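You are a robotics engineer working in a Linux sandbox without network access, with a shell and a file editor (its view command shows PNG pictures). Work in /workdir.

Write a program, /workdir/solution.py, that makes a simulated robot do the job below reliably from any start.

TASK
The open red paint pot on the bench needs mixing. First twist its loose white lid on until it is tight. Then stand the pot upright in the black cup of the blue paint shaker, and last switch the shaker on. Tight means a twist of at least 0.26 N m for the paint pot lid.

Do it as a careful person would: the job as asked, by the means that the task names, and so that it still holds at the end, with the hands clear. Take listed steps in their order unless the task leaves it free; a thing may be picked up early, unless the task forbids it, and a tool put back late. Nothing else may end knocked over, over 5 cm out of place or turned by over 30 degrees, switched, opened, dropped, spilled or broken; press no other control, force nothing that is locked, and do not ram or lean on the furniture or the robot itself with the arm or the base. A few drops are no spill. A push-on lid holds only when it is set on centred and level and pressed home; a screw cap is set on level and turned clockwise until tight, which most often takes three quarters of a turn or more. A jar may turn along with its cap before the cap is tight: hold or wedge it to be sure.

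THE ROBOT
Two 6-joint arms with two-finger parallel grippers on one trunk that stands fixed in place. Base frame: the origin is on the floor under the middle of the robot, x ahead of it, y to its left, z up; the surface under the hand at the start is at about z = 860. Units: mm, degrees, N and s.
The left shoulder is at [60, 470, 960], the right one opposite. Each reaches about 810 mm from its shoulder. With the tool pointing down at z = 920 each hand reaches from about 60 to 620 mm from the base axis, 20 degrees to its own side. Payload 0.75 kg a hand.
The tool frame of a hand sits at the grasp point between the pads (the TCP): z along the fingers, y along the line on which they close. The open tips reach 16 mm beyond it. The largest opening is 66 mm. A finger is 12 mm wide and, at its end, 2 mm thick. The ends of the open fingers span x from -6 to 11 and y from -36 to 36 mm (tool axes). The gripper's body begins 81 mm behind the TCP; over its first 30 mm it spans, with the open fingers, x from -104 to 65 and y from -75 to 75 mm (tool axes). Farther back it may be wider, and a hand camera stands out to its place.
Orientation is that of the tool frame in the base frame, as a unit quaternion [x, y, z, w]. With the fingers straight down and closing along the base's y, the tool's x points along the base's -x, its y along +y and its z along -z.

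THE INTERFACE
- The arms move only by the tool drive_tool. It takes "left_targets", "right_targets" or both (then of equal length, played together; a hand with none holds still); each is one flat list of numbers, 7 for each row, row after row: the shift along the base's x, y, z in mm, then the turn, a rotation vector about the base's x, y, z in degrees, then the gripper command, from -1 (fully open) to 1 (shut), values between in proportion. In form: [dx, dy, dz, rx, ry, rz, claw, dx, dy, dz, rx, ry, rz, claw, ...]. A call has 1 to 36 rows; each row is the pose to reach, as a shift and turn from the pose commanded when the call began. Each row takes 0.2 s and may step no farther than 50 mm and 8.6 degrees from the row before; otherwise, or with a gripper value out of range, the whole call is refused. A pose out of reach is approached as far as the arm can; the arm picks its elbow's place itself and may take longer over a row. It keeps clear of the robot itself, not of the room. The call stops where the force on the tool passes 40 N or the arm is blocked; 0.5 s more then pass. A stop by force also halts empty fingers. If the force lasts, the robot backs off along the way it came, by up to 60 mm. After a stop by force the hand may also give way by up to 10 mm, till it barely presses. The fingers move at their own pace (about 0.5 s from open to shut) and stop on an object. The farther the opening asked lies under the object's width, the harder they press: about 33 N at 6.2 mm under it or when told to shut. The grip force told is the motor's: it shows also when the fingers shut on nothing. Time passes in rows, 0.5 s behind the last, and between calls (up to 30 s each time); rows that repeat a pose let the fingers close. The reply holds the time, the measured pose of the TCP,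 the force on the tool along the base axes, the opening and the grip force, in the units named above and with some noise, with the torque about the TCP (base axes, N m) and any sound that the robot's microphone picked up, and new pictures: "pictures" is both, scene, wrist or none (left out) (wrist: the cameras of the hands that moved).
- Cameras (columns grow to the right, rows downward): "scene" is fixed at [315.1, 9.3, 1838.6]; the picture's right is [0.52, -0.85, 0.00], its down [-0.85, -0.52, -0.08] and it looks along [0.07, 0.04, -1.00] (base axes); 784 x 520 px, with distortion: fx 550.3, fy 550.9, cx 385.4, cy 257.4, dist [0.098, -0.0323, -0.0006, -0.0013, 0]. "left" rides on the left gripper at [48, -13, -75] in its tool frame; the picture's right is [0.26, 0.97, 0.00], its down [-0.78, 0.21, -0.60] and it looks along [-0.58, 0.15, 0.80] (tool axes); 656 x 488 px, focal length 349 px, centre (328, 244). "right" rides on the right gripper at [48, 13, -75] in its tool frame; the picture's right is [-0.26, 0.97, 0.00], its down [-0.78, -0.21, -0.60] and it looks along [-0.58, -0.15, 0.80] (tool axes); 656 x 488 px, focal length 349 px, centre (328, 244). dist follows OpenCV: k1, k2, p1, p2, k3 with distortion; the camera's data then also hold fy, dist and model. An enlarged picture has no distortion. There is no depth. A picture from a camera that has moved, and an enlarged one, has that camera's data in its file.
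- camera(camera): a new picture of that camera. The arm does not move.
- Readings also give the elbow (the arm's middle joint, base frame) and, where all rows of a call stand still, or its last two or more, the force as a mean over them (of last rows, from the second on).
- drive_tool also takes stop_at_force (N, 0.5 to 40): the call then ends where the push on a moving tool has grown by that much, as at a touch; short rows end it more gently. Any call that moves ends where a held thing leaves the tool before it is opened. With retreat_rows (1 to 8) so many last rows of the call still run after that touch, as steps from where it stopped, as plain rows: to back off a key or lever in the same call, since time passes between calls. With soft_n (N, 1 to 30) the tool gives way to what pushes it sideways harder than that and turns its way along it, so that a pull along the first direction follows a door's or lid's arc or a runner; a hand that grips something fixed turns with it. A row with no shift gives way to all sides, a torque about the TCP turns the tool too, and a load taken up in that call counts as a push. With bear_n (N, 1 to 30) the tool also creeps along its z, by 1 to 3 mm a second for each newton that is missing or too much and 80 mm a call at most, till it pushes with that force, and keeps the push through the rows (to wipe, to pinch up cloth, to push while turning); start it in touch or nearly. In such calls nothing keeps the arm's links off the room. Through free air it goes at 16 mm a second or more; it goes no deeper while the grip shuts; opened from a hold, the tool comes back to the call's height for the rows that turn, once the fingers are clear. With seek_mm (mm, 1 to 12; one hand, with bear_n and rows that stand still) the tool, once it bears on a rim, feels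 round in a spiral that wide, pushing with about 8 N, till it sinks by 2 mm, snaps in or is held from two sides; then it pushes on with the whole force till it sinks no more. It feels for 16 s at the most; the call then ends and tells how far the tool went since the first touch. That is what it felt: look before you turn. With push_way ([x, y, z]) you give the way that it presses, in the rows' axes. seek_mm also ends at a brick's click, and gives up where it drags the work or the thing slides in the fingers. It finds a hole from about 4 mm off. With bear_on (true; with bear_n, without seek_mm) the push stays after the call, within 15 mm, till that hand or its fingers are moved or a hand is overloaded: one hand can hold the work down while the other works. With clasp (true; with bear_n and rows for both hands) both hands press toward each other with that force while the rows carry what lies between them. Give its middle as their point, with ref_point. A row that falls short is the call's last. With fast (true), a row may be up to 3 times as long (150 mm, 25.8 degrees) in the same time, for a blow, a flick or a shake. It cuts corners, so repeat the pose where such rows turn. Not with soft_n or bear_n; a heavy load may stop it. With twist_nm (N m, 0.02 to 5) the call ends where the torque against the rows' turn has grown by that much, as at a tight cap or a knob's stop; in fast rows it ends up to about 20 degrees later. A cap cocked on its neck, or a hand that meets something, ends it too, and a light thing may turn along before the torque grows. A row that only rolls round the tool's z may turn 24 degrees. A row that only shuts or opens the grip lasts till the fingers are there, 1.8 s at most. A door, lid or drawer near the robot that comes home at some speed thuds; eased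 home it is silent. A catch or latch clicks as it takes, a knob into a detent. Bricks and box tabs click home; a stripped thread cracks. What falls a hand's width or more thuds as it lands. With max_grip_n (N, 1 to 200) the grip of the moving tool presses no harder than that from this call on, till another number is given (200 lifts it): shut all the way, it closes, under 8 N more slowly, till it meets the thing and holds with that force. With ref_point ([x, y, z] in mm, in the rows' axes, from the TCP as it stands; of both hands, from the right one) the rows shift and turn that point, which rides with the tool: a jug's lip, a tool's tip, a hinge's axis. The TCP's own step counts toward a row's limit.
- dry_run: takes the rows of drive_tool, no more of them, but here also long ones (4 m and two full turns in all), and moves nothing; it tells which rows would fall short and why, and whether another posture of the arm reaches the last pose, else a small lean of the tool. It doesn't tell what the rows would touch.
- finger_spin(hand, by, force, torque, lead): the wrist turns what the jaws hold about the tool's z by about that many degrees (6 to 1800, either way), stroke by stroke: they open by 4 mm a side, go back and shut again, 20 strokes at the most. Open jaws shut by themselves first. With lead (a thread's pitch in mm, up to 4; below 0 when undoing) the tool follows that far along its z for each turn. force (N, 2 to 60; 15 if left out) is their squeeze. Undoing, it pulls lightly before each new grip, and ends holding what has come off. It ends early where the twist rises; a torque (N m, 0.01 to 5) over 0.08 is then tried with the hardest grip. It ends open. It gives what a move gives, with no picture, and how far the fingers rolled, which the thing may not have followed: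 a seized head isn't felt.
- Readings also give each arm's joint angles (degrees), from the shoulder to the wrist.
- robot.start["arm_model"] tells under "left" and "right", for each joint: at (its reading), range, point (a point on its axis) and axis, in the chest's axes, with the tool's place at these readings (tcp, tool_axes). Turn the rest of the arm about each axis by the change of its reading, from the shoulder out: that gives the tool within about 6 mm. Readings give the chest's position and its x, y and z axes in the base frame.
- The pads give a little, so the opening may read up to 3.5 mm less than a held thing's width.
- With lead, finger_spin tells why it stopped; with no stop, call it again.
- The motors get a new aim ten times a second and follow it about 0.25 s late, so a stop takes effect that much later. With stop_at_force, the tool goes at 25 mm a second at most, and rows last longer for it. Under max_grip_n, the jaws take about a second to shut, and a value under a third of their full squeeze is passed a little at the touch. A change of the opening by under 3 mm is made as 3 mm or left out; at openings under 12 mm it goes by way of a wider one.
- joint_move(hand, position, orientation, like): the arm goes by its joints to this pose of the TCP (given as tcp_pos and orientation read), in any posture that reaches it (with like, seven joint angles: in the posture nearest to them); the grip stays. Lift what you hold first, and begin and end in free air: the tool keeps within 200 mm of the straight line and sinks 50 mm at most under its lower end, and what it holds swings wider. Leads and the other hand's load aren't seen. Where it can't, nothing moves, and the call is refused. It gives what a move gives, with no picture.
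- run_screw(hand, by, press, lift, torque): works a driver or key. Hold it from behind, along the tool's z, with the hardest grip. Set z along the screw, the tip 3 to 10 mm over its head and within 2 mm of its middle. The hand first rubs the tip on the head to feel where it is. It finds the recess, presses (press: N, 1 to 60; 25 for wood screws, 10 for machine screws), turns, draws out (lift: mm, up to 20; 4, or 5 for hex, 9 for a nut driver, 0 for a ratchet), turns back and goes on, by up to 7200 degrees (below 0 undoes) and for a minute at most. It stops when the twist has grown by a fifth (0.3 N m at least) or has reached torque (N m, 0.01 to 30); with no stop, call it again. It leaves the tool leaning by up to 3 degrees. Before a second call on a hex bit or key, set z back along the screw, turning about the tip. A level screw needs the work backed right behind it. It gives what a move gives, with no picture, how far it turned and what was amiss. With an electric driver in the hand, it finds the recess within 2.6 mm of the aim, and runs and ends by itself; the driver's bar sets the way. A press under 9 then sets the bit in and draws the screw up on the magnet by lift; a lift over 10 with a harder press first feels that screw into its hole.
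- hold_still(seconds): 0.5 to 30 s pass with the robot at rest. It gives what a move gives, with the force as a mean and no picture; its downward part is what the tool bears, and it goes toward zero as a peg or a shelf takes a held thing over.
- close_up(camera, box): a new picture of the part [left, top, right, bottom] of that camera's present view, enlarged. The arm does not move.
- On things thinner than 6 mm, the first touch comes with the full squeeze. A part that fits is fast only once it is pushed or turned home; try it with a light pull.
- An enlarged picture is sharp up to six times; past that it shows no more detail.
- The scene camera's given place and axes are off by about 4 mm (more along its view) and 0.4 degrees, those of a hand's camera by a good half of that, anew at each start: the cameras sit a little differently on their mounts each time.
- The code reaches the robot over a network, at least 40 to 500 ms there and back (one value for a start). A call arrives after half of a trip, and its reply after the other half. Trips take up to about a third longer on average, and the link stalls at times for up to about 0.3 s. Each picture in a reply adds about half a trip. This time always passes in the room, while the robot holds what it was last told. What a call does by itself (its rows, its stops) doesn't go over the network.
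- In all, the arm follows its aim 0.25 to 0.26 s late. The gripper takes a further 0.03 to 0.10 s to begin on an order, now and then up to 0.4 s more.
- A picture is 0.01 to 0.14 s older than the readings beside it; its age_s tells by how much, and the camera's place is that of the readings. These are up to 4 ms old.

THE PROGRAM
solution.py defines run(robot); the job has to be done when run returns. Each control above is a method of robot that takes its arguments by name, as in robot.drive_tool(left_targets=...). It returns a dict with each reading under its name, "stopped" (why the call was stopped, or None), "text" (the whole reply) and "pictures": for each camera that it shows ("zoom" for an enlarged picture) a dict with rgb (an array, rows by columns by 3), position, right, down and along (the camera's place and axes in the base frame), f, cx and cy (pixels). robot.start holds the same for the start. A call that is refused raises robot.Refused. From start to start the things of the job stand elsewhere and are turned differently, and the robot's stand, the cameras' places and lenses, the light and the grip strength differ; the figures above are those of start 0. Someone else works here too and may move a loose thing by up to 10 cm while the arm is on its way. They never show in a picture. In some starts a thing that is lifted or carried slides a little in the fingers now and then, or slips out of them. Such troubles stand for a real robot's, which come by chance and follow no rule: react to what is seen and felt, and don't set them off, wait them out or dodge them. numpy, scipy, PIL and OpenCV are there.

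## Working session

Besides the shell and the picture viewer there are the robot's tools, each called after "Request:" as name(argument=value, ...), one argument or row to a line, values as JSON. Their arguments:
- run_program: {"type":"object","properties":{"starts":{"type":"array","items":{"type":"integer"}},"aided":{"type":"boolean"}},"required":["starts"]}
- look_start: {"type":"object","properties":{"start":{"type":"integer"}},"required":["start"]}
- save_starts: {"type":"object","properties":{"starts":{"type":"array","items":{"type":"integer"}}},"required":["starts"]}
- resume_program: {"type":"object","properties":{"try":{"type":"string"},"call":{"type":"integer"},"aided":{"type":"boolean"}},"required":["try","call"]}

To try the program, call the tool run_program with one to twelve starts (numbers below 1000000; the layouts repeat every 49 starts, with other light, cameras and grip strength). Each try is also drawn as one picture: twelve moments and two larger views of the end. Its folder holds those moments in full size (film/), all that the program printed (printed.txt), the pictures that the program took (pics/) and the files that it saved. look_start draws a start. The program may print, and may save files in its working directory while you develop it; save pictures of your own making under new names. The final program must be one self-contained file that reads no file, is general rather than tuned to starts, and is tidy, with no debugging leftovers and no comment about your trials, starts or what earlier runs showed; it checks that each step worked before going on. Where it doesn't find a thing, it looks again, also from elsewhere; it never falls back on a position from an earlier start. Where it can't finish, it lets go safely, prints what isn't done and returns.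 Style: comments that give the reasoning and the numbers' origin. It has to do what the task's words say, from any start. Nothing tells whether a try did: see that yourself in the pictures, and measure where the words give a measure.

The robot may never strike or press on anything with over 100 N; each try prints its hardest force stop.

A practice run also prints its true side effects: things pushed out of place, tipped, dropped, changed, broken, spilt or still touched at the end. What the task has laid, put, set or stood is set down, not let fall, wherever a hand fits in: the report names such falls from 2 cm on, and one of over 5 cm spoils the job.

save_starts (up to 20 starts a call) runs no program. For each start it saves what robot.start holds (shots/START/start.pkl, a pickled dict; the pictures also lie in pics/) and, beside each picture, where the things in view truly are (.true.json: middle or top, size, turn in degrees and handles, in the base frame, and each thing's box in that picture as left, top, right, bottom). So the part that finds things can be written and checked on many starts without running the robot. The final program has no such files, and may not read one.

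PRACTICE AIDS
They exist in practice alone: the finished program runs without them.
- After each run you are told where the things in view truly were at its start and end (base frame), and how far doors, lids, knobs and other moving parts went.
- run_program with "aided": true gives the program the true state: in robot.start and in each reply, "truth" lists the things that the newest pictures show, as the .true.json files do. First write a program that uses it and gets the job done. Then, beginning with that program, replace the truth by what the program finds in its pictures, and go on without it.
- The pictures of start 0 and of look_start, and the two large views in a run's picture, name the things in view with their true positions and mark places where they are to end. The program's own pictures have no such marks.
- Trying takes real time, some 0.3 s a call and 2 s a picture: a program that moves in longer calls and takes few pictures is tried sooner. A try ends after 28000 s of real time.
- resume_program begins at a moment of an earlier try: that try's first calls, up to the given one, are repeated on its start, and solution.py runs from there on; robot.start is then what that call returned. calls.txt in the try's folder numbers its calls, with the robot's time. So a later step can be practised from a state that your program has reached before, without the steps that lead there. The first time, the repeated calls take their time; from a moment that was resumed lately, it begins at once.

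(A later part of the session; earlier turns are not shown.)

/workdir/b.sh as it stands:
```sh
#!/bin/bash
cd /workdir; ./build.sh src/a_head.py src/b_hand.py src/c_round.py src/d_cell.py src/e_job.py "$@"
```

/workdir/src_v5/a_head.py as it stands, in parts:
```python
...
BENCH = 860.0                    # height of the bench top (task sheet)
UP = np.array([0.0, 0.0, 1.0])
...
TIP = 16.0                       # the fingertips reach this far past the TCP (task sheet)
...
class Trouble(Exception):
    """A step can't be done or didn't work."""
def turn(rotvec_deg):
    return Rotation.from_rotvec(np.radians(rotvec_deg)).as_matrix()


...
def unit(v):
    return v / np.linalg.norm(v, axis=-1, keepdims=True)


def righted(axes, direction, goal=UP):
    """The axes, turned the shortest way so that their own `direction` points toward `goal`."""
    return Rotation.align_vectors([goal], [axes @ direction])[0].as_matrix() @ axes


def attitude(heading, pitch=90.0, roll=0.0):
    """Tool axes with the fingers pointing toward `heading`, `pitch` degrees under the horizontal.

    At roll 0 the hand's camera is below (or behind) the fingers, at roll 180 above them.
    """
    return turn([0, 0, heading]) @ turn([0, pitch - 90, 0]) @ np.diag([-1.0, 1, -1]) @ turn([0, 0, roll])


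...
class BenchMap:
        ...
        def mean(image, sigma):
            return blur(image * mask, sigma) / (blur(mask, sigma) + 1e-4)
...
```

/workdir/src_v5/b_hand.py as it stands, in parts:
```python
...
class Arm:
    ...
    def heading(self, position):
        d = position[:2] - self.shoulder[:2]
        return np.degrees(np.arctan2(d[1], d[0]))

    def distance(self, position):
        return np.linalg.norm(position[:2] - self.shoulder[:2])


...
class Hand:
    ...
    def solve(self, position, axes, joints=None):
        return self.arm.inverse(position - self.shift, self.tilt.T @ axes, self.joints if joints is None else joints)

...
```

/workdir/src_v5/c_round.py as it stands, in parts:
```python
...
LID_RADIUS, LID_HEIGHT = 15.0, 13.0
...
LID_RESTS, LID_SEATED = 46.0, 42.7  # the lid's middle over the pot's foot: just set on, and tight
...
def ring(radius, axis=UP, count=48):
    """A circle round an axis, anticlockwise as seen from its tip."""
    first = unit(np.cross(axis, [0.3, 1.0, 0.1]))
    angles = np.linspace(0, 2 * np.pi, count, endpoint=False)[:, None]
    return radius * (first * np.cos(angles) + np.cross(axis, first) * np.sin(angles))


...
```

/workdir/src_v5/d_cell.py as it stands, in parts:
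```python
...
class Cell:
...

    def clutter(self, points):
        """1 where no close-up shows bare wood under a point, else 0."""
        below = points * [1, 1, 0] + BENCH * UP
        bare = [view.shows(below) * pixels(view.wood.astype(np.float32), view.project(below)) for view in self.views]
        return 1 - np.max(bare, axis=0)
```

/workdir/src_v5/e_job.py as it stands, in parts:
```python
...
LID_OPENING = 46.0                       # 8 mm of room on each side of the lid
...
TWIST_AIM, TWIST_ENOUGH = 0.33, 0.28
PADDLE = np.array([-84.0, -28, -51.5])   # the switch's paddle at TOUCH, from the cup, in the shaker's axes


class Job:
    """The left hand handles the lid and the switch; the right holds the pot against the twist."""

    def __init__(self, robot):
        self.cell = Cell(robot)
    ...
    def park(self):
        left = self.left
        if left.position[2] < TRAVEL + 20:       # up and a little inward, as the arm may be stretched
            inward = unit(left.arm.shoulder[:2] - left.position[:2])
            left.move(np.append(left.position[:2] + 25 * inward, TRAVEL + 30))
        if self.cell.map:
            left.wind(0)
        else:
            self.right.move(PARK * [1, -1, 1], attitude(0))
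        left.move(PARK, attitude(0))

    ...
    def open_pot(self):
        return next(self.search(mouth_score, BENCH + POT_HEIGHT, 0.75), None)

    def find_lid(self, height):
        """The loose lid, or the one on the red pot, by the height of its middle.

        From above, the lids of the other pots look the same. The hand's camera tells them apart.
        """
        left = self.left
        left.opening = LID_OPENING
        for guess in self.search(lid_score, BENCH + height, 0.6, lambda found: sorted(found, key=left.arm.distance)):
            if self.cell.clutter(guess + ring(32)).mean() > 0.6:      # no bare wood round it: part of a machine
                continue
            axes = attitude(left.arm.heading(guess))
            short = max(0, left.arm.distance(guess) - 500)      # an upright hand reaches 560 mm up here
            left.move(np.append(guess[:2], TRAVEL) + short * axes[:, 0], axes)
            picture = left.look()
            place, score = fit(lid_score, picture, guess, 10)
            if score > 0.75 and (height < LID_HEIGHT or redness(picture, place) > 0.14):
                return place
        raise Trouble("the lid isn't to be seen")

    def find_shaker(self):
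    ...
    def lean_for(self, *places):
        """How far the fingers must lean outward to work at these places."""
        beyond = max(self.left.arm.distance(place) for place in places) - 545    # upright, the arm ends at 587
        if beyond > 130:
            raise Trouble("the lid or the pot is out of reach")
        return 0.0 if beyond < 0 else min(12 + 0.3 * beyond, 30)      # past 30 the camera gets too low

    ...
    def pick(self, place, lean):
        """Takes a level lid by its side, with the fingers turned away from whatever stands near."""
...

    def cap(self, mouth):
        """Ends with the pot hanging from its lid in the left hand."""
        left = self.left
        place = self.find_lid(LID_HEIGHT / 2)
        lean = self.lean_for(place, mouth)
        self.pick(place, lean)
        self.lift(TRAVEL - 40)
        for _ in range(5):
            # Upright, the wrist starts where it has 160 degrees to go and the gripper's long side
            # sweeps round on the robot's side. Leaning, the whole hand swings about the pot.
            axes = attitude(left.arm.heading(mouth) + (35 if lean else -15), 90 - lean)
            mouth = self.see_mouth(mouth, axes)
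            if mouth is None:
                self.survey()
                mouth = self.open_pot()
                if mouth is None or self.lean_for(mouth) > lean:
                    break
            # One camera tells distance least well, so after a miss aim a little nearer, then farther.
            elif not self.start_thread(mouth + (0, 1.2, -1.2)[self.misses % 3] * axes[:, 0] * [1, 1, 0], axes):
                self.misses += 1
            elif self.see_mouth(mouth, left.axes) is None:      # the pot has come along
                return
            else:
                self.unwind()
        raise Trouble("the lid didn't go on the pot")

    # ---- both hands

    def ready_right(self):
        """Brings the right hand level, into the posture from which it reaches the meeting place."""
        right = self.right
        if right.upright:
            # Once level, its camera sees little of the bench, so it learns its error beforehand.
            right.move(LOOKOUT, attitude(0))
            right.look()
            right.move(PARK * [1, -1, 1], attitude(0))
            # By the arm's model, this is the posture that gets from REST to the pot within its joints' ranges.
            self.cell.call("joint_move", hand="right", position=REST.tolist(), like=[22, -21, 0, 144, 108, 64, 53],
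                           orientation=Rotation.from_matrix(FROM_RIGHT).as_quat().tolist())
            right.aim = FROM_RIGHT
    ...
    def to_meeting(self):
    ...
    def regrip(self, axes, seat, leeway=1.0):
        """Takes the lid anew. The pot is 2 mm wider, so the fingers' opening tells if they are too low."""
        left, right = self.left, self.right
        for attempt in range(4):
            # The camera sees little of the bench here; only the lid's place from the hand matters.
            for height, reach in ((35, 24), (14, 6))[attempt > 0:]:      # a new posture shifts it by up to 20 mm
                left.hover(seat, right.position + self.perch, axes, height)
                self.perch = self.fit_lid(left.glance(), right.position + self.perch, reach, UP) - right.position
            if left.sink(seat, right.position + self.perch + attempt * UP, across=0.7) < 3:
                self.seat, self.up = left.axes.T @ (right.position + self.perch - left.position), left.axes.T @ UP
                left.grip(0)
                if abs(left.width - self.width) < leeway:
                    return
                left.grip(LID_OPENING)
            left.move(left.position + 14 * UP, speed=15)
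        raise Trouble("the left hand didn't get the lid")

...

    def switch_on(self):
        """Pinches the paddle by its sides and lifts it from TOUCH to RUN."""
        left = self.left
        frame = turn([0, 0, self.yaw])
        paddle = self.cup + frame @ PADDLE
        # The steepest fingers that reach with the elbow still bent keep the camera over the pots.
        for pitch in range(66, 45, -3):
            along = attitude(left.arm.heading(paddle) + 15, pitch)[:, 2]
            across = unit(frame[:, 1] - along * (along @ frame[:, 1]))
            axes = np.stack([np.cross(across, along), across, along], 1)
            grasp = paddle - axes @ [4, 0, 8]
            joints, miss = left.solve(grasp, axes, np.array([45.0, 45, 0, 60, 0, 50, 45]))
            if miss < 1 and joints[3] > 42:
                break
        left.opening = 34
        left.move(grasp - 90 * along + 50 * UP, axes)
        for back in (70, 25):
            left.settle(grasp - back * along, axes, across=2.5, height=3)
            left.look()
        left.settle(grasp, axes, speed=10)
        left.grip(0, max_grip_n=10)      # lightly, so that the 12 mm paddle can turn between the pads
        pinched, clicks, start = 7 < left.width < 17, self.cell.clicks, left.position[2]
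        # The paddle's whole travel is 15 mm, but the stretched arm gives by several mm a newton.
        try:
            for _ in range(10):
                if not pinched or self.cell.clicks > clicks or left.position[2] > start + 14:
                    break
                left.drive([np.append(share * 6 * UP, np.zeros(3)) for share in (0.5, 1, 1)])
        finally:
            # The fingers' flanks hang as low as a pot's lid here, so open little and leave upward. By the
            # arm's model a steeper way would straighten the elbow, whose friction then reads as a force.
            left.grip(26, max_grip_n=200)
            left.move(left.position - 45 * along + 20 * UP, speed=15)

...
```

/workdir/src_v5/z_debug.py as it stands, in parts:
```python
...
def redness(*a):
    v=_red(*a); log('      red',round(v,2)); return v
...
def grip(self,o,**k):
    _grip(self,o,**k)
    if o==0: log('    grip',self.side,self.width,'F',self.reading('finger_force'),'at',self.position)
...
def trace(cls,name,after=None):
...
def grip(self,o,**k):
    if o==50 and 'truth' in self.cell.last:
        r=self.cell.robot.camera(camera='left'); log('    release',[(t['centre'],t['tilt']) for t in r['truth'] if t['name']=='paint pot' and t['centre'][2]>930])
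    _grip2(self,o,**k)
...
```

```bash
cd /workdir && python3 - <<'E'
def sub(f,a,b):
    s=open(f).read(); assert s.count(a)==1,(f,a,s.count(a)); open(f,'w').write(s.replace(a,b))
J='src/e_job.py'
sub(J,'''PADDLE = np.array([-84.0, -28, -51.5])   # the switch's paddle at TOUCH, from the cup, in the shaker's axes
''','''PADDLE = np.array([-84.0, -28, -51.5])   # the switch's paddle at TOUCH, from the cup, in the shaker's axes
PADDLE_SEAT = np.array([4.0, 0, 8])      # and where it lies between the pads, in the tool's frame
# The hand's underside in the tool's frame, as the fixed camera shows it: the fingers' flaring flanks and the camera.
UNDERSIDE = np.array([[10 + 0.2 * back, side * (19 + 0.55 * back), TIP - back]
                      for back in range(30, 80, 5) for side in (-1, 1)]
                     + [[62, y, z] for y in (-25, -15, -5) for z in (-60, -70, -80, -90)])
''')
sub(J,'''        """The loose lid, or the one on the red pot, by the height of its middle.
''','''        """The loose lid, or the one on the red pot, by the height of its middle; None if it isn't found.
''')
sub(J,'''            short = max(0, left.arm.distance(guess) - 500)      # an upright hand reaches 560 mm up here
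''','''            # An upright hand reaches 560 mm up here, and a pot's colour shows best from a little short of it.
            short = max(40 * on_pot, left.arm.distance(guess) - 500)
''')
sub(J,'''        left = self.left
        left.opening = LID_OPENING
        for guess''','''        left, on_pot = self.left, height > LID_HEIGHT
        left.opening = LID_OPENING
        for guess''')
sub(J,'''            if score > 0.75 and (height < LID_HEIGHT or redness(picture, place) > 0.14):
                return place
        raise Trouble("the lid isn't to be seen")
''','''            if score > 0.75 and (not on_pot or redness(picture, place) > 0.14):
                return place
        return None
''')
sub(J,'''    def cap(self, mouth):
        """Ends with the pot hanging from its lid in the left hand."""
        left = self.left
        place = self.find_lid(LID_HEIGHT / 2)
        lean''','''    def cap(self, place, mouth):
        """Takes the loose lid from its place and turns it onto the pot till that hangs from it."""
        left = self.left
        self.tight = False
        lean''')
sub(J,'''        raise Trouble("the lid didn't go on the pot")
''','''        raise Trouble("the lid didn't go on the pot")

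    def take_pot(self):
        """Ends with the pot hanging from its lid in the left hand."""
        mouth = self.open_pot()
        # From the side a shut pot's red flank may pass for a mouth, but then no loose lid lies about.
        place = None if mouth is None else self.find_lid(LID_HEIGHT / 2)
        if place is not None:
            self.cap(place, mouth)
            return
        place = self.find_lid(LID_SEATED + 1.5)
        if place is None:
            raise Trouble("the red pot or its lid isn't to be seen")
        self.pick(place, self.lean_for(place))
''')
sub(J,'''        mouth = self.open_pot()
        if mouth is not None:
            self.tight = False
            self.cap(mouth)
        else:
            place = self.find_lid(LID_SEATED + 1.5)
            self.pick(place, self.lean_for(place))
        self.to_meeting()
''','''        self.take_pot()
        self.to_meeting()
''')
sub(J,'''                if abs(left.width - self.width) < leeway:
''','''                # A tilted lid reads wider too. Each attempt sits 1 mm higher, so the pot gets ever less likely.
                if abs(left.width - self.width) < leeway + attempt / 2:
''')
sub(J,'''    def switch_on(self):
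        """Pinches the paddle by its sides and lifts it from TOUCH to RUN."""
        left = self.left
        frame = turn([0, 0, self.yaw])
        paddle = self.cup + frame @ PADDLE
        # The steepest fingers that reach with the elbow still bent keep the camera over the pots.
        for pitch in range(66, 45, -3):
            along = attitude(left.arm.heading(paddle) + 15, pitch)[:, 2]
            across = unit(frame[:, 1] - along * (along @ frame[:, 1]))
            axes = np.stack([np.cross(across, along), across, along], 1)
            grasp = paddle - axes @ [4, 0, 8]
            joints, miss = left.solve(grasp, axes, np.array([45.0, 45, 0, 60, 0, 50, 45]))
            if miss < 1 and joints[3] > 42:
                break
        left.opening = 34
''','''    def paddle_pose(self):
        """The left TCP and axes for pinching the switch's paddle, clear of the pots that stand near."""
        left = self.left
        frame = turn([0, 0, self.yaw])
        paddle = self.cup + frame @ PADDLE
        # The steepest fingers that reach with the elbow still bent keep the camera highest.
        for pitch in range(66, 45, -3):
            level = attitude(left.arm.heading(paddle) + 15, pitch)
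            square = righted(level, [0, 1, 0], unit(frame[:, 1] - level[:, 2] * (level[:, 2] @ frame[:, 1])))
            joints, miss = left.solve(paddle - square @ PADDLE_SEAT, square, np.array([45.0, 45, 0, 60, 0, 50, 45]))
            if miss < 1 and joints[3] > 42:
                break

        def crowding(axes):
            """How far the hand dips, on average, into the 20 mm over and the 8 mm round the pots' lids."""
            points = (paddle + (UNDERSIDE - PADDLE_SEAT) @ axes.T)[:, None] + ring(8, count=6)
            top = BENCH + LID_SEATED + LID_HEIGHT / 2
            return (self.cell.clutter(points, top) * np.maximum(top + 20 - points[..., 2], 0)).mean()
        # Fingers rolled square to the paddle hold it best but dip one flank. Level ones dip the camera more.
        axes = level if crowding(level) + 0.5 < crowding(square) else square
        return paddle - axes @ PADDLE_SEAT, axes

    def switch_on(self):
        """Pinches the paddle by its sides and lifts it from TOUCH to RUN."""
        left = self.left
        grasp, axes = self.paddle_pose()
        along, left.opening = axes[:, 2], 34
''')
sub(J,'''        left.grip(0, max_grip_n=10)      # lightly, so that the 12 mm paddle can turn between the pads
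        pinched, clicks, start = 7 < left.width < 17,''','''        left.grip(0, max_grip_n=10)      # lightly, so that the paddle, 12 by 14 mm, can turn between the pads
        pinched, clicks, start = 7 < left.width < 21,''')
sub(J,'''            # The fingers' flanks hang as low as a pot's lid here, so open little and leave upward. By the
''','''            # The fingers' flanks hang nearly as low as a pot's lid, so open little and leave upward. By the
''')
sub(J,"left.grip(26, max_grip_n=200)","left.grip(28, max_grip_n=200)")
D='src/d_cell.py'
sub(D,'''    def clutter(self, points):
        """1 where no close-up shows bare wood under a point, else 0."""
        below = points * [1, 1, 0] + BENCH * UP
''','''    def clutter(self, points, z=BENCH):
        """1 where no close-up shows bare wood behind a point that is brought to the height z, else 0."""
        below = points * [1, 1, 0] + z * UP
''')
s=open('src/z_debug.py').read()
s+='''
trace(Job,'paddle_pose',lambda s,r,a,n:'grasp %s across %s pitch %.0f'%(r[0],r[1][:,1],np.degrees(np.arcsin(-r[1][2,2]))))
'''
open('src/z_debug.py','w').write(s)
E
./b.sh src/z_debug.py && awk 'length>120' src/[a-e]_*.py; cat rep.py swrep.py
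```

```text
import sys,re,glob
for d in sorted(sum((glob.glob(f'/workdir/runs/{a}*') for a in sys.argv[1:]),[])):
    L=open(d+'/trace.txt').read().split('\n'); print('==',d.split('/')[-1])
    out=[]; rel=[]
    for l in L:
        if 'truth [' in l:
            t=eval(l[l.index('truth [')+6:]); pots=[x for x in t if x[0]=='pot']; lids=[x for x in t if x[0]=='pot lid']
            if pots and lids:
                p,q=max(pots,key=lambda x:x[1][2]),max(lids,key=lambda x:x[1][2]); r=((p[2]-q[2])%360,q[1][2]-p[1][2],p[3])
                if r[1]<45 and (not rel or abs(r[0]-rel[-1][0])>2 or r[2]>4): rel.append(r); out.append('{%d dz%d t%d}'%r)
        m=re.findall(r'\(-?\d+ (-?0\.\d\d)\)',l) if l.startswith('(') else []
        if m: out.append('T['+' '.join(x.replace('0.','.') for x in m)+']')
        m=re.search(r'> (\w+) (\d+)',l)
        if m and m[1] not in('tighten','release_body','find_lid'): out.append('\n '*(m[1] in('pick','to_meeting','stand_in_cup'))+m[1].upper()[:6]+m[2])
        m=re.search(r'sink left (\S+) n=(\d+)',l)
        if m: out.append('sink%s/%s'%(m[1],m[2]))
        m=re.search(r'grip (\w)\w+ (\S+) F',l)
        if m: out.append('g%s%s'%(m[1],m[2]))
        m=re.search(r'touched \[(.*)\]',l)
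        if m: out.append('touch'+m[1].split()[-1])
        m=re.search(r'look \d+ (\w)\w+ (.*?) at',l)
        if m and ('STALE' in m[2] or m[2].count('(')>1): out.append('look'+m[1]+m[2].replace(' ','_'))
        m=re.search(r'fit (\w*?)_?score.* (\S+)$',l)
        if m and float(m[2])<(0.35 if m[1]=='cup' else 0.7): out.append('%s=%s'%(m[1] or 'near',m[2]))
        m=re.search(r'fit (cup|foot)_score.* d (\[.*\])',l)
        if m and out and any('STAND' in o for o in out[-6:]): out.append(m[1][0]+'d'+','.join(m[2][1:-1].split()[:2]))
        m=re.search(r'settle n=(\d+)',l)
        if m and int(m[1])>6: out.append('settle'+m[1])
        if '!!' in l: out.append('\n '+l[l.index('!!'):][:110])
        m=re.search(r"\[\d+ \w+\] (.*)",l)
        if m: out.append(m[1][:70])
    print(' '.join(out))
import sys,glob,re
import numpy as np
for d in sorted(sum([glob.glob('runs/%s*'%a) for a in sys.argv[1:]],[])):
    try: t=open(d+'/trace.txt').read()
    except: continue
    for part in t.split('> switch_on')[1:]:
        part=part.split('> survey')[0]
        if 'grip left' not in part: continue
        p=part.split('grip left')[1].split('\n')
        z0=float(re.search(r'at \[(.*)\]',p[0]).group(1).split()[2]); x0=[float(v) for v in re.search(r'at \[(.*)\]',p[0]).group(1).split()]
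        out=[]
        for l in p[1:]:
            m=re.match(r'\s+sw \[(.*?)\] F \[(.*?)\] w (\S+)',l)
            if m and float(m.group(3))<20: 
                pos=[float(v) for v in m.group(1).split()]; F=[float(v) for v in m.group(2).split()]
                out.append('%.0f/%.0f'%(pos[2]-z0,F[2]))
            elif 'click' in l: out.append('CLICK')
        print(d[5:],'z0 %.0f'%z0,'w',p[0].split()[0],' '.join(out))
```

Request:
run_program(
  starts=[505,309,521,527,413,15],
)

```text
start 505: the program ran to its end; ended at 428 s after 231 calls; force stops 0; side effects: none; picture: runs/066_start505/film.png
truly, at the start (base frame, mm): paint pot middle [492.0, 209.0, 882.0], turned -177.0 degrees; paint shaker cup seat top [608.0, -20.0, 930.0], turned -90.0 degrees; paint shaker mode switch middle [530.0, -48.0, 887.0], turned to -0.0 degrees (shut 0.0, open 40.0); unpainted owl figure middle [380.0, 250.0, 894.0], turned -90.0 degrees; paint pot lid middle [415.0, -60.0, 903.0], turned -60.0 degrees; unpainted cat figure middle [350.0, -170.0, 892.0], turned -80.0 degrees; paint pot middle [415.0, -60.0, 882.0], turned -60.0 degrees; paint pot lid middle [450.0, 150.0, 866.0], turned 180.0 degrees; paint pot lid middle [480.0, 30.0, 903.0], turned -85.0 degrees; ultrasonic cleaner start key middle [546.0, 145.0, 902.0], slid to -0.0 (shut 0.0, open 3.0); paint pot middle [480.0, 30.0, 882.0], turned -85.0 degrees; plinth middle [370.0, 400.0, 871.0], turned -90.0 degrees; bench drill feed lever middle [551.0, 414.0, 1182.0], turned to -0.0 degrees (shut 0.0, open 60.0); bench drill power switch middle [535.0, 470.0, 1094.0], turned to -0.0 degrees (shut 0.0, open 40.0); paint shaker cup middle [608.0, -20.0, 933.0], slid to -0.0 (shut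 0.0, open 4.0); plinth middle [370.0, 480.0, 871.0], turned -90.0 degrees
truly, at the end (base frame, mm): paint pot middle [609.0, -24.0, 952.0], turned -11.0 degrees; paint shaker cup seat top [608.0, -21.0, 930.0], turned -91.0 degrees; paint shaker mode switch middle [529.0, -47.0, 899.0], turned to 39.9 degrees (shut 0.0, open 40.0); unpainted cat figure middle [350.0, -170.0, 892.0], turned -80.0 degrees; paint pot lid middle [415.0, -60.0, 903.0], turned -60.0 degrees; bench drill power switch middle [535.0, 470.0, 1094.0], turned to -0.0 degrees (shut 0.0, open 40.0); paint pot middle [415.0, -60.0, 882.0], turned -60.0 degrees; bench drill feed lever middle [551.0, 414.0, 1182.0], turned to -0.0 degrees (shut 0.0, open 60.0); plinth middle [370.0, 480.0, 871.0], turned -90.0 degrees; plinth middle [370.0, 400.0, 871.0], turned -90.0 degrees; filament spool middle [380.0, 635.0, 883.0], turned -40.0 degrees; bench drill quill middle [580.0, 470.0, 1027.0], slid to 0.0 (shut 0.0, open 56.0); paint pot lid middle [480.0, 30.0, 903.0], turned -85.0 degrees; bench drill chuck middle [580.0, 470.0, 992.0], turned to -0.0 degrees (shut 0.0, open 360.0); paint pot middle [480.0, 30.0, 882.0], turned -85.0 degrees; unpainted owl figure middle [380.0, 250.0, 894.0], turned -90.0 degrees
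truly, parts that move: paint shaker mode switch turns from 0 (shut) to 40 (open) degrees: -0 at the start, -0 to 40 on the way, 39.9 at the end; ultrasonic cleaner start key slides from 0 (shut) to 3 (open) mm: -0 at the start, -0 to -0 on the way, -0 at the end; bench drill feed lever turns from 0 (shut) to 60 (open) degrees: -0 at the start, -0 to -0 on the way, -0 at the end; bench drill power switch turns from 0 (shut) to 40 (open) degrees: -0 at the start, -0 to -0 on the way, -0 at the end; paint shaker cup slides from 0 (shut) to 4 (open) mm: -0 at the start, -0 to 0.1 on the way, 0 at the end; spray booth turntable turns from 0 (shut) to 360 (open) degrees: 0 at the start, 0 to 0 on the way, 0 at the end; paint shaker shaft slides from -3 (shut) to 3 (open) mm: 0 at the start, 0 to 0 on the way, 0 at the end; bench drill quill slides from 0 (shut) to 56 (open) mm: 0 at the start, 0 to 0 on the way, 0 at the end
The lid holds against a twist of 0.34 N m.
Done: the lid is tight, the pot stands in the cup and the shaker runs.

start 309: the program ran to its end; ended at 335 s after 229 calls; force stops 0; side effects: none; picture: runs/066_start309/film.png
truly, at the start (base frame, mm): paint pot middle [492.0, 209.0, 882.0], turned -177.0 degrees; paint shaker cup seat top [608.0, -20.0, 930.0], turned -90.0 degrees; paint shaker mode switch middle [530.0, -48.0, 887.0], turned to -0.0 degrees (shut 0.0, open 40.0); unpainted owl figure middle [380.0, 250.0, 894.0], turned -90.0 degrees; paint pot lid middle [415.0, -60.0, 903.0], turned -60.0 degrees; unpainted cat figure middle [350.0, -170.0, 892.0], turned -80.0 degrees; paint pot middle [415.0, -60.0, 882.0], turned -60.0 degrees; paint pot lid middle [450.0, 150.0, 866.0], turned 180.0 degrees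; paint pot lid middle [480.0, 30.0, 903.0], turned -85.0 degrees; paint pot middle [480.0, 30.0, 882.0], turned -85.0 degrees; ultrasonic cleaner start key middle [546.0, 145.0, 902.0], slid to -0.0 (shut 0.0, open 3.0); plinth middle [370.0, 400.0, 871.0], turned -90.0 degrees; bench drill feed lever middle [551.0, 414.0, 1182.0], turned to -0.0 degrees (shut 0.0, open 60.0); bench drill power switch middle [535.0, 470.0, 1094.0], turned to -0.0 degrees (shut 0.0, open 40.0); paint shaker cup middle [608.0, -20.0, 933.0], slid to -0.0 (shut 0.0, open 4.0); plinth middle [370.0, 480.0, 871.0], turned -90.0 degrees
truly, at the end (base frame, mm): paint pot middle [607.0, -22.0, 952.0], turned -12.0 degrees; paint shaker cup seat top [608.0, -20.0, 930.0], turned -91.0 degrees; paint shaker mode switch middle [529.0, -47.0, 899.0], turned to 39.9 degrees (shut 0.0, open 40.0); unpainted cat figure middle [350.0, -170.0, 892.0], turned -80.0 degrees; paint pot lid middle [415.0, -60.0, 903.0], turned -60.0 degrees; bench drill power switch middle [535.0, 470.0, 1094.0], turned to -0.0 degrees (shut 0.0, open 40.0); paint pot middle [415.0, -60.0, 882.0], turned -60.0 degrees; bench drill feed lever middle [551.0, 414.0, 1182.0], turned to -0.0 degrees (shut 0.0, open 60.0); plinth middle [370.0, 480.0, 871.0], turned -90.0 degrees; plinth middle [370.0, 400.0, 871.0], turned -90.0 degrees; filament spool middle [380.0, 635.0, 883.0], turned -40.0 degrees; bench drill quill middle [580.0, 470.0, 1027.0], slid to 0.0 (shut 0.0, open 56.0); paint pot lid middle [480.0, 30.0, 903.0], turned -85.0 degrees; unpainted owl figure middle [380.0, 250.0, 894.0], turned -90.0 degrees; bench drill chuck middle [580.0, 470.0, 992.0], turned to -0.0 degrees (shut 0.0, open 360.0); paint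 pot middle [480.0, 30.0, 882.0], turned -85.0 degrees
truly, parts that move: paint shaker mode switch turns from 0 (shut) to 40 (open) degrees: -0 at the start, -0 to 40 on the way, 39.9 at the end; ultrasonic cleaner start key slides from 0 (shut) to 3 (open) mm: -0 at the start, -0 to -0 on the way, -0 at the end; bench drill feed lever turns from 0 (shut) to 60 (open) degrees: -0 at the start, -0 to -0 on the way, -0 at the end; bench drill power switch turns from 0 (shut) to 40 (open) degrees: -0 at the start, -0 to -0 on the way, -0 at the end; paint shaker cup slides from 0 (shut) to 4 (open) mm: -0 at the start, -0 to 0.1 on the way, 0.1 at the end; bench drill quill slides from 0 (shut) to 56 (open) mm: 0 at the start, 0 to 0 on the way, 0 at the end; bench drill chuck turns from 0 (shut) to 360 (open) degrees: -0 at the start, -0 to -0 on the way, -0 at the end; bench drill bit slides from 0 (shut) to 14 (open) mm: -0 at the start, -0 to -0 on the way, -0 at the end
The lid holds against a twist of 0.39 N m.
Done: the lid is tight, the pot stands in the cup and the shaker runs.

start 521: the program ran to its end; ended at 375 s after 268 calls; force stops 0; side effects: none; picture: runs/066_start521/film.png
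truly, at the start (base frame, mm): paint pot middle [549.0, 180.0, 882.0], turned 70.0 degrees; paint shaker cup seat top [658.0, 30.0, 930.0], turned -90.0 degrees; paint shaker mode switch middle [580.0, 2.0, 887.0], turned to -0.0 degrees (shut 0.0, open 40.0); unpainted cat figure middle [400.0, -120.0, 892.0], turned -80.0 degrees; unpainted owl figure middle [430.0, 300.0, 894.0], turned -90.0 degrees; paint pot lid middle [464.0, -10.0, 903.0], turned -60.0 degrees; paint pot middle [464.0, -10.0, 882.0], turned -60.0 degrees; paint pot lid middle [500.0, 200.0, 866.0], turned 180.0 degrees; paint pot lid middle [529.0, 80.0, 903.0], turned -85.0 degrees; paint pot middle [529.0, 80.0, 882.0], turned -85.0 degrees; ultrasonic cleaner start key middle [596.0, 195.0, 902.0], slid to -0.0 (shut 0.0, open 3.0); plinth middle [420.0, 450.0, 871.0], turned -90.0 degrees; paint shaker cup middle [658.0, 30.0, 933.0], slid to -0.0 (shut 0.0, open 4.0); paint shaker middle [650.0, 30.0, 890.0], turned -90.0 degrees; plinth middle [420.0, 530.0, 871.0], turned -90.0 degrees
truly, at the end (base frame, mm): paint pot middle [658.0, 30.0, 952.0], turned 97.0 degrees; paint shaker cup seat top [658.0, 33.0, 930.0], turned -90.0 degrees; paint shaker mode switch middle [580.0, 2.0, 899.0], turned to 39.8 degrees (shut 0.0, open 40.0); unpainted cat figure middle [400.0, -120.0, 892.0], turned -80.0 degrees; paint pot lid middle [464.0, -10.0, 903.0], turned -60.0 degrees; bench drill power switch middle [585.0, 520.0, 1094.0], turned to -0.0 degrees (shut 0.0, open 40.0); paint pot middle [464.0, -10.0, 882.0], turned -60.0 degrees; plinth middle [420.0, 450.0, 871.0], turned -90.0 degrees; plinth middle [420.0, 530.0, 871.0], turned -90.0 degrees; unpainted owl figure middle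 [430.0, 300.0, 894.0], turned -90.0 degrees; filament spool middle [430.0, 685.0, 883.0], turned -40.0 degrees; bench drill quill middle [630.0, 520.0, 1027.0], slid to 0.0 (shut 0.0, open 56.0); spray booth turntable middle [610.0, -311.0, 880.0], turned to 0.0 degrees (shut 0.0, open 360.0); paint pot lid middle [529.0, 80.0, 903.0], turned -85.0 degrees; bench drill chuck middle [630.0, 520.0, 992.0], turned to -0.0 degrees (shut 0.0, open 360.0); paint pot middle [529.0, 80.0, 882.0], turned -85.0 degrees
truly, parts that move: paint shaker mode switch turns from 0 (shut) to 40 (open) degrees: -0 at the start, -0 to 39.8 on the way, 39.8 at the end; ultrasonic cleaner start key slides from 0 (shut) to 3 (open) mm: -0 at the start, -0 to -0 on the way, -0 at the end; paint shaker cup slides from 0 (shut) to 4 (open) mm: -0 at the start, -0 to 0.1 on the way, 0.1 at the end; spray booth turntable turns from 0 (shut) to 360 (open) degrees: 0 at the start, 0 to 0 on the way, 0 at the end; paint shaker shaft slides from -3 (shut) to 3 (open) mm: 0 at the start, 0 to 0 on the way, 0 at the end; bench drill bit slides from 0 (shut) to 14 (open) mm: -0 at the start, -0 to -0 on the way, -0 at the end; figure bench second top drawer slides from 0 (shut) to 400 (open) mm: 0 at the start, 0 to 0 on the way, 0 at the end; bench drill quill slides from 0 (shut) to 56 (open) mm: 0 at the start, 0 to 0 on the way, 0 at the end
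The lid holds against a twist of 0.31 N m.
Done: the lid is tight, the pot stands in the cup and the shaker runs.

start 527: the program ran to its end; ended at 337 s after 234 calls; force stops 0; side effects: none; picture: runs/066_start527/film.png
truly, at the start (base frame, mm): paint pot middle [371.0, 106.0, 882.0], turned -94.0 degrees; paint shaker cup seat top [608.0, 80.0, 930.0], turned -90.0 degrees; paint shaker mode switch middle [530.0, 52.0, 887.0], turned to -0.0 degrees (shut 0.0, open 40.0); unpainted owl figure middle [380.0, 350.0, 894.0], turned -90.0 degrees; paint pot lid middle [480.0, 130.0, 903.0], turned -85.0 degrees; paint pot lid middle [415.0, 40.0, 903.0], turned -60.0 degrees; sponge middle [350.0, -530.0, 876.0]; paint pot lid middle [450.0, 250.0, 866.0], turned 180.0 degrees; spray booth fan switch middle [435.0, -445.0, 896.0], turned to -0.0 degrees (shut 0.0, open 40.0); paint pot middle [480.0, 130.0, 882.0], turned -85.0 degrees; paint pot middle [415.0, 40.0, 882.0], turned -60.0 degrees; ultrasonic cleaner start key middle [546.0, 245.0, 902.0], slid to -0.0 (shut 0.0, open 3.0); unpainted cat figure middle [350.0, -70.0, 892.0], turned -80.0 degrees; paint shaker cup middle [608.0, 80.0, 933.0], slid to -0.0 (shut 0.0, open 4.0); sanding block middle [540.0, -580.0, 874.0], turned -10.0 degrees; paint shaker middle [600.0, 80.0, 890.0], turned -90.0 degrees
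truly, at the end (base frame, mm): paint pot middle [608.0, 82.0, 952.0], turned 68.0 degrees; paint shaker cup seat top [608.0, 80.0, 930.0], turned -90.0 degrees; paint shaker mode switch middle [529.0, 52.0, 899.0], turned to 39.9 degrees (shut 0.0, open 40.0); unpainted cat figure middle [350.0, -70.0, 892.0], turned -80.0 degrees; bench drill feed lever middle [551.0, 514.0, 1182.0], turned to -0.0 degrees (shut 0.0, open 60.0); bench drill power switch middle [535.0, 570.0, 1094.0], turned to -0.0 degrees (shut 0.0, open 40.0); unpainted owl figure middle [380.0, 350.0, 894.0], turned -90.0 degrees; plinth middle [370.0, 500.0, 871.0], turned -90.0 degrees; paint pot lid middle [415.0, 40.0, 903.0], turned -60.0 degrees; plinth middle [370.0, 580.0, 871.0], turned -90.0 degrees; paint pot middle [415.0, 40.0, 882.0], turned -60.0 degrees; spray booth fan switch middle [435.0, -445.0, 896.0], turned to -0.0 degrees (shut 0.0, open 40.0); bench drill quill middle [580.0, 570.0, 1027.0], slid to 0.0 (shut 0.0, open 56.0); bench drill chuck middle [580.0, 570.0, 992.0], turned to -0.0 degrees (shut 0.0, open 360.0); filament spool middle [380.0, 735.0, 883.0], turned -40.0 degrees; sponge middle [350.0, -530.0, 876.0]
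truly, parts that move: paint shaker mode switch turns from 0 (shut) to 40 (open) degrees: -0 at the start, -0 to 40 on the way, 39.9 at the end; spray booth fan switch turns from 0 (shut) to 40 (open) degrees: -0 at the start, -0 to -0 on the way, -0 at the end; ultrasonic cleaner start key slides from 0 (shut) to 3 (open) mm: -0 at the start, -0 to -0 on the way, -0 at the end; paint shaker cup slides from 0 (shut) to 4 (open) mm: -0 at the start, -0 to 0.1 on the way, 0.1 at the end; bench drill quill slides from 0 (shut) to 56 (open) mm: 0 at the start, 0 to 0 on the way, 0 at the end; bench drill chuck turns from 0 (shut) to 360 (open) degrees: -0 at the start, -0 to -0 on the way, -0 at the end; bench drill bit slides from 0 (shut) to 14 (open) mm: -0 at the start, -0 to -0 on the way, -0 at the end; spray booth turntable turns from 0 (shut) to 360 (open) degrees: 0 at the start, 0 to 0 on the way, 0 at the end
The lid holds against a twist of 0.38 N m.
Trouble: stopped in row 3 (left hand): the held thing left the tool; the commanded pose is now the measured one.
Done: the lid is tight, the pot stands in the cup and the shaker runs.

start 413: the program ran to its end; ended at 334 s after 230 calls; force stops 0; side effects: none; picture: runs/066_start413/film.png
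truly, at the start (base frame, mm): paint pot middle [503.0, 160.0, 882.0], turned -133.0 degrees; paint shaker cup seat top [608.0, 30.0, 930.0], turned -90.0 degrees; paint shaker mode switch middle [530.0, 2.0, 887.0], turned to -0.0 degrees (shut 0.0, open 40.0); unpainted cat figure middle [350.0, -120.0, 892.0], turned -80.0 degrees; paint pot lid middle [415.0, -10.0, 903.0], turned -60.0 degrees; unpainted owl figure middle [380.0, 300.0, 894.0], turned -90.0 degrees; paint pot middle [415.0, -10.0, 882.0], turned -60.0 degrees; paint pot lid middle [450.0, 200.0, 866.0], turned 180.0 degrees; paint pot lid middle [480.0, 80.0, 903.0], turned -85.0 degrees; paint pot middle [480.0, 80.0, 882.0], turned -85.0 degrees; ultrasonic cleaner start key middle [546.0, 195.0, 902.0], slid to -0.0 (shut 0.0, open 3.0); plinth middle [370.0, 450.0, 871.0], turned -90.0 degrees; paint shaker cup middle [608.0, 30.0, 933.0], slid to -0.0 (shut 0.0, open 4.0); bench drill feed lever middle [552.0, 464.0, 1182.0], turned to -0.0 degrees (shut 0.0, open 60.0); paint shaker middle [600.0, 30.0, 890.0], turned -90.0 degrees; cleaner tank middle [665.0, 250.0, 955.0], turned 180.0 degrees
truly, at the end (base frame, mm): paint pot middle [608.0, 32.0, 952.0], turned 31.0 degrees; paint shaker cup seat top [608.0, 30.0, 930.0], turned -90.0 degrees; paint shaker mode switch middle [530.0, 2.0, 899.0], turned to 39.8 degrees (shut 0.0, open 40.0); unpainted cat figure middle [350.0, -120.0, 892.0], turned -80.0 degrees; bench drill feed lever middle [552.0, 464.0, 1182.0], turned to -0.0 degrees (shut 0.0, open 60.0); bench drill power switch middle [535.0, 520.0, 1094.0], turned to -0.0 degrees (shut 0.0, open 40.0); paint pot lid middle [415.0, -10.0, 903.0], turned -60.0 degrees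; paint pot middle [415.0, -10.0, 882.0], turned -60.0 degrees; plinth middle [370.0, 450.0, 871.0], turned -90.0 degrees; plinth middle [370.0, 530.0, 871.0], turned -90.0 degrees; unpainted owl figure middle [380.0, 300.0, 894.0], turned -90.0 degrees; bench drill quill middle [580.0, 520.0, 1027.0], slid to 0.0 (shut 0.0, open 56.0); bench drill chuck middle [580.0, 520.0, 992.0], turned to -0.0 degrees (shut 0.0, open 360.0); filament spool middle [380.0, 685.0, 883.0], turned -40.0 degrees; paint pot lid middle [480.0, 80.0, 903.0], turned -85.0 degrees; bench drill bit middle [580.0, 520.0, 962.0], slid to -0.0 (shut 0.0, open 14.0)
truly, parts that move: paint shaker mode switch turns from 0 (shut) to 40 (open) degrees: -0 at the start, -0 to 39.8 on the way, 39.8 at the end; ultrasonic cleaner start key slides from 0 (shut) to 3 (open) mm: -0 at the start, -0 to -0 on the way, -0 at the end; paint shaker cup slides from 0 (shut) to 4 (open) mm: -0 at the start, -0 to 0.1 on the way, -0 at the end; bench drill feed lever turns from 0 (shut) to 60 (open) degrees: -0 at the start, -0 to -0 on the way, -0 at the end; bench drill power switch turns from 0 (shut) to 40 (open) degrees: -0 at the start, -0 to -0 on the way, -0 at the end; bench drill quill slides from 0 (shut) to 56 (open) mm: 0 at the start, 0 to 0 on the way, 0 at the end; bench drill chuck turns from 0 (shut) to 360 (open) degrees: -0 at the start, -0 to -0 on the way, -0 at the end; bench drill bit slides from 0 (shut) to 14 (open) mm: -0 at the start, -0 to -0 on the way, -0 at the end
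The lid holds against a twist of 0.51 N m.
Done: the lid is tight, the pot stands in the cup and the shaker runs.

start 15: the program ran to its end; ended at 364 s after 248 calls; force stops 0; side effects: none; picture: runs/066_start15/film.png
truly, at the start (base frame, mm): paint pot middle [492.0, 209.0, 882.0], turned -177.0 degrees; paint shaker cup seat top [608.0, -20.0, 930.0], turned -90.0 degrees; paint shaker mode switch middle [530.0, -48.0, 887.0], turned to -0.0 degrees (shut 0.0, open 40.0); unpainted owl figure middle [380.0, 250.0, 894.0], turned -90.0 degrees; paint pot lid middle [415.0, -60.0, 903.0], turned -60.0 degrees; unpainted cat figure middle [350.0, -170.0, 892.0], turned -80.0 degrees; paint pot middle [415.0, -60.0, 882.0], turned -60.0 degrees; paint pot lid middle [450.0, 150.0, 866.0], turned 180.0 degrees; paint pot lid middle [480.0, 30.0, 903.0], turned -85.0 degrees; plinth middle [370.0, 400.0, 871.0], turned -90.0 degrees; paint pot middle [480.0, 30.0, 882.0], turned -85.0 degrees; ultrasonic cleaner start key middle [546.0, 145.0, 902.0], slid to -0.0 (shut 0.0, open 3.0); bench drill feed lever middle [551.0, 414.0, 1182.0], turned to -0.0 degrees (shut 0.0, open 60.0); bench drill power switch middle [535.0, 470.0, 1094.0], turned to -0.0 degrees (shut 0.0, open 40.0); plinth middle [370.0, 480.0, 871.0], turned -90.0 degrees; paint shaker cup middle [608.0, -20.0, 933.0], slid to -0.0 (shut 0.0, open 4.0)
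truly, at the end (base frame, mm): paint pot middle [605.0, -21.0, 952.0], turned -35.0 degrees; paint shaker cup seat top [608.0, -23.0, 930.0], turned -90.0 degrees; paint shaker mode switch middle [529.0, -48.0, 899.0], turned to 39.9 degrees (shut 0.0, open 40.0); unpainted cat figure middle [350.0, -170.0, 892.0], turned -80.0 degrees; paint pot lid middle [415.0, -60.0, 903.0], turned -60.0 degrees; bench drill power switch middle [535.0, 470.0, 1094.0], turned to -0.0 degrees (shut 0.0, open 40.0); paint pot middle [415.0, -60.0, 882.0], turned -60.0 degrees; bench drill feed lever middle [551.0, 414.0, 1182.0], turned to -0.0 degrees (shut 0.0, open 60.0); plinth middle [370.0, 480.0, 871.0], turned -90.0 degrees; plinth middle [370.0, 400.0, 871.0], turned -90.0 degrees; filament spool middle [380.0, 635.0, 883.0], turned -40.0 degrees; bench drill quill middle [580.0, 470.0, 1027.0], slid to 0.0 (shut 0.0, open 56.0); paint pot lid middle [480.0, 30.0, 903.0], turned -85.0 degrees; unpainted owl figure middle [380.0, 250.0, 894.0], turned -90.0 degrees; paint pot middle [480.0, 30.0, 882.0], turned -85.0 degrees; bench drill chuck middle [580.0, 470.0, 992.0], turned to -0.0 degrees (shut 0.0, open 360.0)
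truly, parts that move: paint shaker mode switch turns from 0 (shut) to 40 (open) degrees: -0 at the start, -0 to 40 on the way, 39.9 at the end; ultrasonic cleaner start key slides from 0 (shut) to 3 (open) mm: -0 at the start, -0 to -0 on the way, -0 at the end; bench drill feed lever turns from 0 (shut) to 60 (open) degrees: -0 at the start, -0 to -0 on the way, -0 at the end; bench drill power switch turns from 0 (shut) to 40 (open) degrees: -0 at the start, -0 to -0 on the way, -0 at the end; paint shaker cup slides from 0 (shut) to 4 (open) mm: -0 at the start, -0 to 2.2 on the way, 0 at the end; bench drill quill slides from 0 (shut) to 56 (open) mm: 0 at the start, 0 to 0 on the way, 0 at the end; bench drill chuck turns from 0 (shut) to 360 (open) degrees: -0 at the start, -0 to -0 on the way, -0 at the end; spray booth turntable turns from 0 (shut) to 360 (open) degrees: 0 at the start, 0 to 0 on the way, 0 at the end
The lid holds against a twist of 0.40 N m.
Done: the lid is tight, the pot stands in the cup and the shaker runs.
```

```bash
cd /workdir && python3 rep.py 066; python3 swrep.py 066; grep -h paddle_pose runs/066*/trace.txt; sed -n '/> stand_in_cup/,/> survey/p' runs/066_start15/trace.txt | cut -c1-200;  sed -n '/> switch_on/,/> survey/p' runs/066_start527/trace.txt | cut -c1-200
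```

```text
== 066_start15
SURVEY0 
 PICK15 sink8.1/12 touch-1.1 gl28.4 START_39 sink6.3/21 mouth=0.2 
 TO_MEE69 HOLD_B73 net=0.68 net=0.69 gr28.1 T[-.01 .03 .04] REGRIP91 sink0.5/12 gl28.4 T[.09 .09 .04 .05 .05 .09 .12 .06 .09 .04 .02 .16 .37 .07 .06 .05] REGRIP129 sink-1.2/11 gl28.6 T[.34 .36 .39 .46] 
 !! The lid holds against a twist of 0.40 N m. REGRIP155 sink-2.4/11 gl28.9 
 STAND_176 cd-0.4,-0.4 cd-1.1,1.8 fd-0.1,-0.1 sink-0.5/17 SURVEY202 cd-0.2,0. SWITCH221 gl17.0 ['heard: click'] SURVEY235 
 !! Done: the lid is tight, the pot stands in the cup and the shaker runs.
== 066_start309
SURVEY0 
 PICK15 sink8.8/12 touch-1.7 gl28.4 START_38 sink5.2/22 mouth=0.14 
 TO_MEE69 HOLD_B73 gr28.9 T[-.02 .06 .08] REGRIP86 sink-0.3/8 gl28.6 T[.06 .06 .06 .06 .12 .13 .03 .09 .11 .04 .10 .32 .34 .40 .05 -.00 .05] REGRIP121 sink0.1/11 gl28.6 T[.42] 
 !! The lid holds against a twist of 0.39 N m. REGRIP143 sink-0.7/6 gl28.6 
 STAND_158 cd-0.5,-0.1 cd-1.1,1.3 fd-0.7,-0.6 sink-3.5/17 SURVEY183 cd0.,0.2 SWITCH202 gl17.0 ['heard: click'] SURVEY216 
 !! Done: the lid is tight, the pot stands in the cup and the shaker runs.
== 066_start413
SURVEY0 
 PICK15 sink7.5/14 touch-0.3 gl28.5 lookl(0.37_2.0)_STALE START_40 sink5.0/20 lookl(0.41_1.2)_STALE mouth=0.27 
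 TO_MEE70 HOLD_B74 gr28.5 T[.04 .05 .03] REGRIP89 sink-1.1/7 gl28.1 T[.11 .15 .06 .05 .07 .09 .06 .11 .03 .07 .16 .33 .35 .41 .04 -.01 -.01] REGRIP123 sink0.7/8 gl28.5 T[.54] 
 !! The lid holds against a twist of 0.51 N m. REGRIP142 sink-0.2/8 gl28.5 
 STAND_158 cd-1.2,-0.1 cd0.4,-0.9 fd-0.3,-0.6 sink-0.1/18 SURVEY184 cd0.,0.2 SWITCH203 gl16.6 ['heard: click'] SURVEY217 
 !! Done: the lid is tight, the pot stands in the cup and the shaker runs.
== 066_start505
SURVEY0 
 PICK15 sink6.7/14 touch0.5 gl28.5 START_40 sink5.9/20 mouth=0.33 
 TO_MEE69 HOLD_B73 gr30.1 T[-.01 .05 .00] REGRIP86 sink-0.4/7 gl28.5 T[.02 .04 .04 .09 .09 .08 .13 .07 .09 .03 .13 .42 .03 .07 .03] REGRIP118 sink-1.8/12 gl28.8 T[.34 .39] 
 !! The lid holds against a twist of 0.34 N m. REGRIP144 sink-1.9/8 gl29.4 
 STAND_160 cd-0.5,0.2 cd-1.1,0.7 fd-0.5,-1.8 sink-1.1/14 SURVEY183 cd-0.1,0.1 SWITCH202 gl16.4 ['heard: click'] SURVEY217 
 !! Done: the lid is tight, the pot stands in the cup and the shaker runs.
== 066_start521
SURVEY0 
 PICK15 sink8.0/12 touch-1.4 gl28.4 lookl(0.39_1.9)_STALE lookl(0.51_2.6)_STALE net=0.64 mouth=0.04 SURVEY39 lookl(0.24_3.0)_STALE START_50 lookl(0.28_3.0)_STALE sink4.8/19 mouth=0.46 
 TO_MEE77 HOLD_B80 net=0.64 gr28.7 T[.01 .04 .03] REGRIP95 sink0.3/13 gl28.2 T[.09 .14 .10 .10 .04 .15 .11 .12 .11 .08 .14 .09 .08 .04 .09 .04 .10 .20 .33 .41 -.03 .07 .11] REGRIP142 sink-0.2/12 gl28.2 T[.30 .36 .18 .35 .29 .06] 
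 !! The lid holds against a twist of 0.31 N m. REGRIP169 sink0.5/7 gl28.7 
 STAND_186 cd-0.9,0.1 cd1.,0.5 fd-0.1,0.5 sink-0.8/20 SURVEY214 cd-0.2,0.1 SWITCH233 settle8 gl16.2 ['heard: click'] SURVEY255 
 !! Done: the lid is tight, the pot stands in the cup and the shaker runs.
== 066_start527
SURVEY0 
 PICK15 sink7.7/12 touch-0.5 gl28.3 lookl(0.39_1.6)_STALE START_38 sink5.7/22 lookl(0.41_3.4)_STALE mouth=0.3 
 TO_MEE69 HOLD_B73 gr28.6 T[-.00 -.00 -.02] REGRIP88 sink-1.3/9 gl28.6 T[.03 .05 .02 .08 .10 .10 .09 .07 .09 .16 .24 .24 .28 .29 .31 .32 .34 .40 .00 .03 .07] REGRIP128 sink0.0/6 gl28.6 T[.34 .41] 
 !! The lid holds against a twist of 0.38 N m. REGRIP146 sink-0.9/11 gl28.8 
 STAND_166 cd-0.2,-0.3 cd1.3,0.7 fd-0.6,-1.6 sink0.4/11 SURVEY184 cd0.,0.2 SWITCH203 lookl(0.07_4.3)_STALE gl16.2 ['heard: click', 'stopped in row 3 (left hand): the held thing left th ['heard: click'] 
 !! Trouble: stopped in row 3 (left hand): the held thing left the tool; the commanded pose is now the measured SURVEY221 
 !! Done: the lid is tight, the pot stands in the cup and the shaker runs.
066_start15 z0 895 w 17.0 2/-4 6/-4 9/-6 15/-6 CLICK
066_start309 z0 894 w 17.0 1/-2 5/-6 10/-5 13/-7 CLICK 17/-9
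066_start413 z0 895 w 16.6 3/-6 7/-6 13/-5 CLICK 18/-6
066_start505 z0 891 w 16.4 1/-3 4/-7 9/-7 13/-10 14/-10 CLICK
066_start521 z0 896 w 16.2 1/-7 3/-7 8/-3 13/-6 CLICK 17/-5
066_start527 z0 896 w 16.2 0/-7 4/-6 5/-8 10/-9 13/-9 CLICK 24/-3 CLICK
    paddle_pose grasp [525.1 -49.2 894.2] across [0.5 0.8 0. ] pitch 51
    paddle_pose grasp [526.4 -47.8 894.2] across [0.5 0.8 0. ] pitch 51
    paddle_pose grasp [518.9  -3.7 894.4] across [0.5 0.9 0. ] pitch 63
    paddle_pose grasp [525.1 -49.7 894.2] across [0.5 0.8 0. ] pitch 51
    paddle_pose grasp [570.    1.1 894.2] across [0.5 0.9 0. ] pitch 51
    paddle_pose grasp [529.1  47.3 894.4] across [0.5 0.9 0. ] pitch 66
> stand_in_cup 176 t=278
    look 178 left (0.75 0.6)  at [ 518.7   34.9 1010. ] shift [ 4.9  3.4 -2.5] tilt [-0.9  1.3  0.2] w 28.7
      fit cup_score [610.7 -23.  937. ] d [-0.4 -0.4  0. ] 0.55
      fit net_score [610.4 -21.2 999. ] d [ 0.3  0.5 -0.7] 0.95
    see_lid seat [1.5 0.2 7.3] r 14.81
      fit cup_score [609.6 -21.2 937. ] d [-1.1  1.8  0. ] 0.46
      fit foot_score [611.3 -22.3 956.4] d [-0.1 -0.1  0. ] 1.0
    sink left -0.5 n=17 miss [0.  0.1]
> survey 202 t=316
> switch_on 203 t=292
    paddle_pose grasp [529.1  47.3 894.4] across [0.5 0.9 0. ] pitch 66
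    look 207 left (0.65 2.0)  at [501.3  61.3 958.9] shift [ 4.8 -4.7  0.2] tilt [ 1.5 -1.4 -0.6] w 33.9
      sw [517.5  51.5 914.8] F [-9.4  8.1 -1.6] w 33.9 elbow 59
      sw [521.3  51.6 917. ] F [ 12.5 -11.3   3.6] w 33.9 elbow 58
    look 210 left (0.07 4.3) STALE at [521.3  51.6 917. ] shift [ 4.4 -4.9  0. ] tilt [ 1.5 -1.4 -0.7] w 33.9
      sw [528.8  49.1 895. ] F [-13.4  12.8  -1.8] w 33.9 elbow 57
      sw [529.   46.9 896.1] F [-9.7  9.2 -0.4] w 33.9 elbow 56
      sw [531.4  49.3 896.1] F [ 4.7 -2.9  3.3] w 16.2 elbow 56
    grip left 16.2 F 9.3 at [531.4  49.3 896.1]
      sw [531.3  49.4 896.3] F [-11.8  12.8  -7. ] w 16.2 elbow 56
      sw [530.3  49.3 900.1] F [-15.7  15.5  -6.3] w 16.0 elbow 55
      sw [529.8  49.4 901.5] F [-10.4  10.5  -8. ] w 16.0 elbow 55
      sw [529.5  49.2 906.2] F [-13.2  13.7  -9.2] w 15.7 elbow 54
      sw [529.7  49.4 909.5] F [-10.6  10.8  -9. ] w 16.0 elbow 53
  [219 drive_tool] ['heard: click', 'stopped in row 3 (left hand): the held thing left the tool; the commanded pose is now the measured one']
      sw [528.7  46.  919.8] F [-4.3  3.9 -2.7] w 0.0 elbow 51
  [220 drive_tool] ['heard: click']
!! Trouble: stopped in row 3 (left hand): the held thing left the tool; the commanded pose is now the measured one.
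> survey 221 t=327
```

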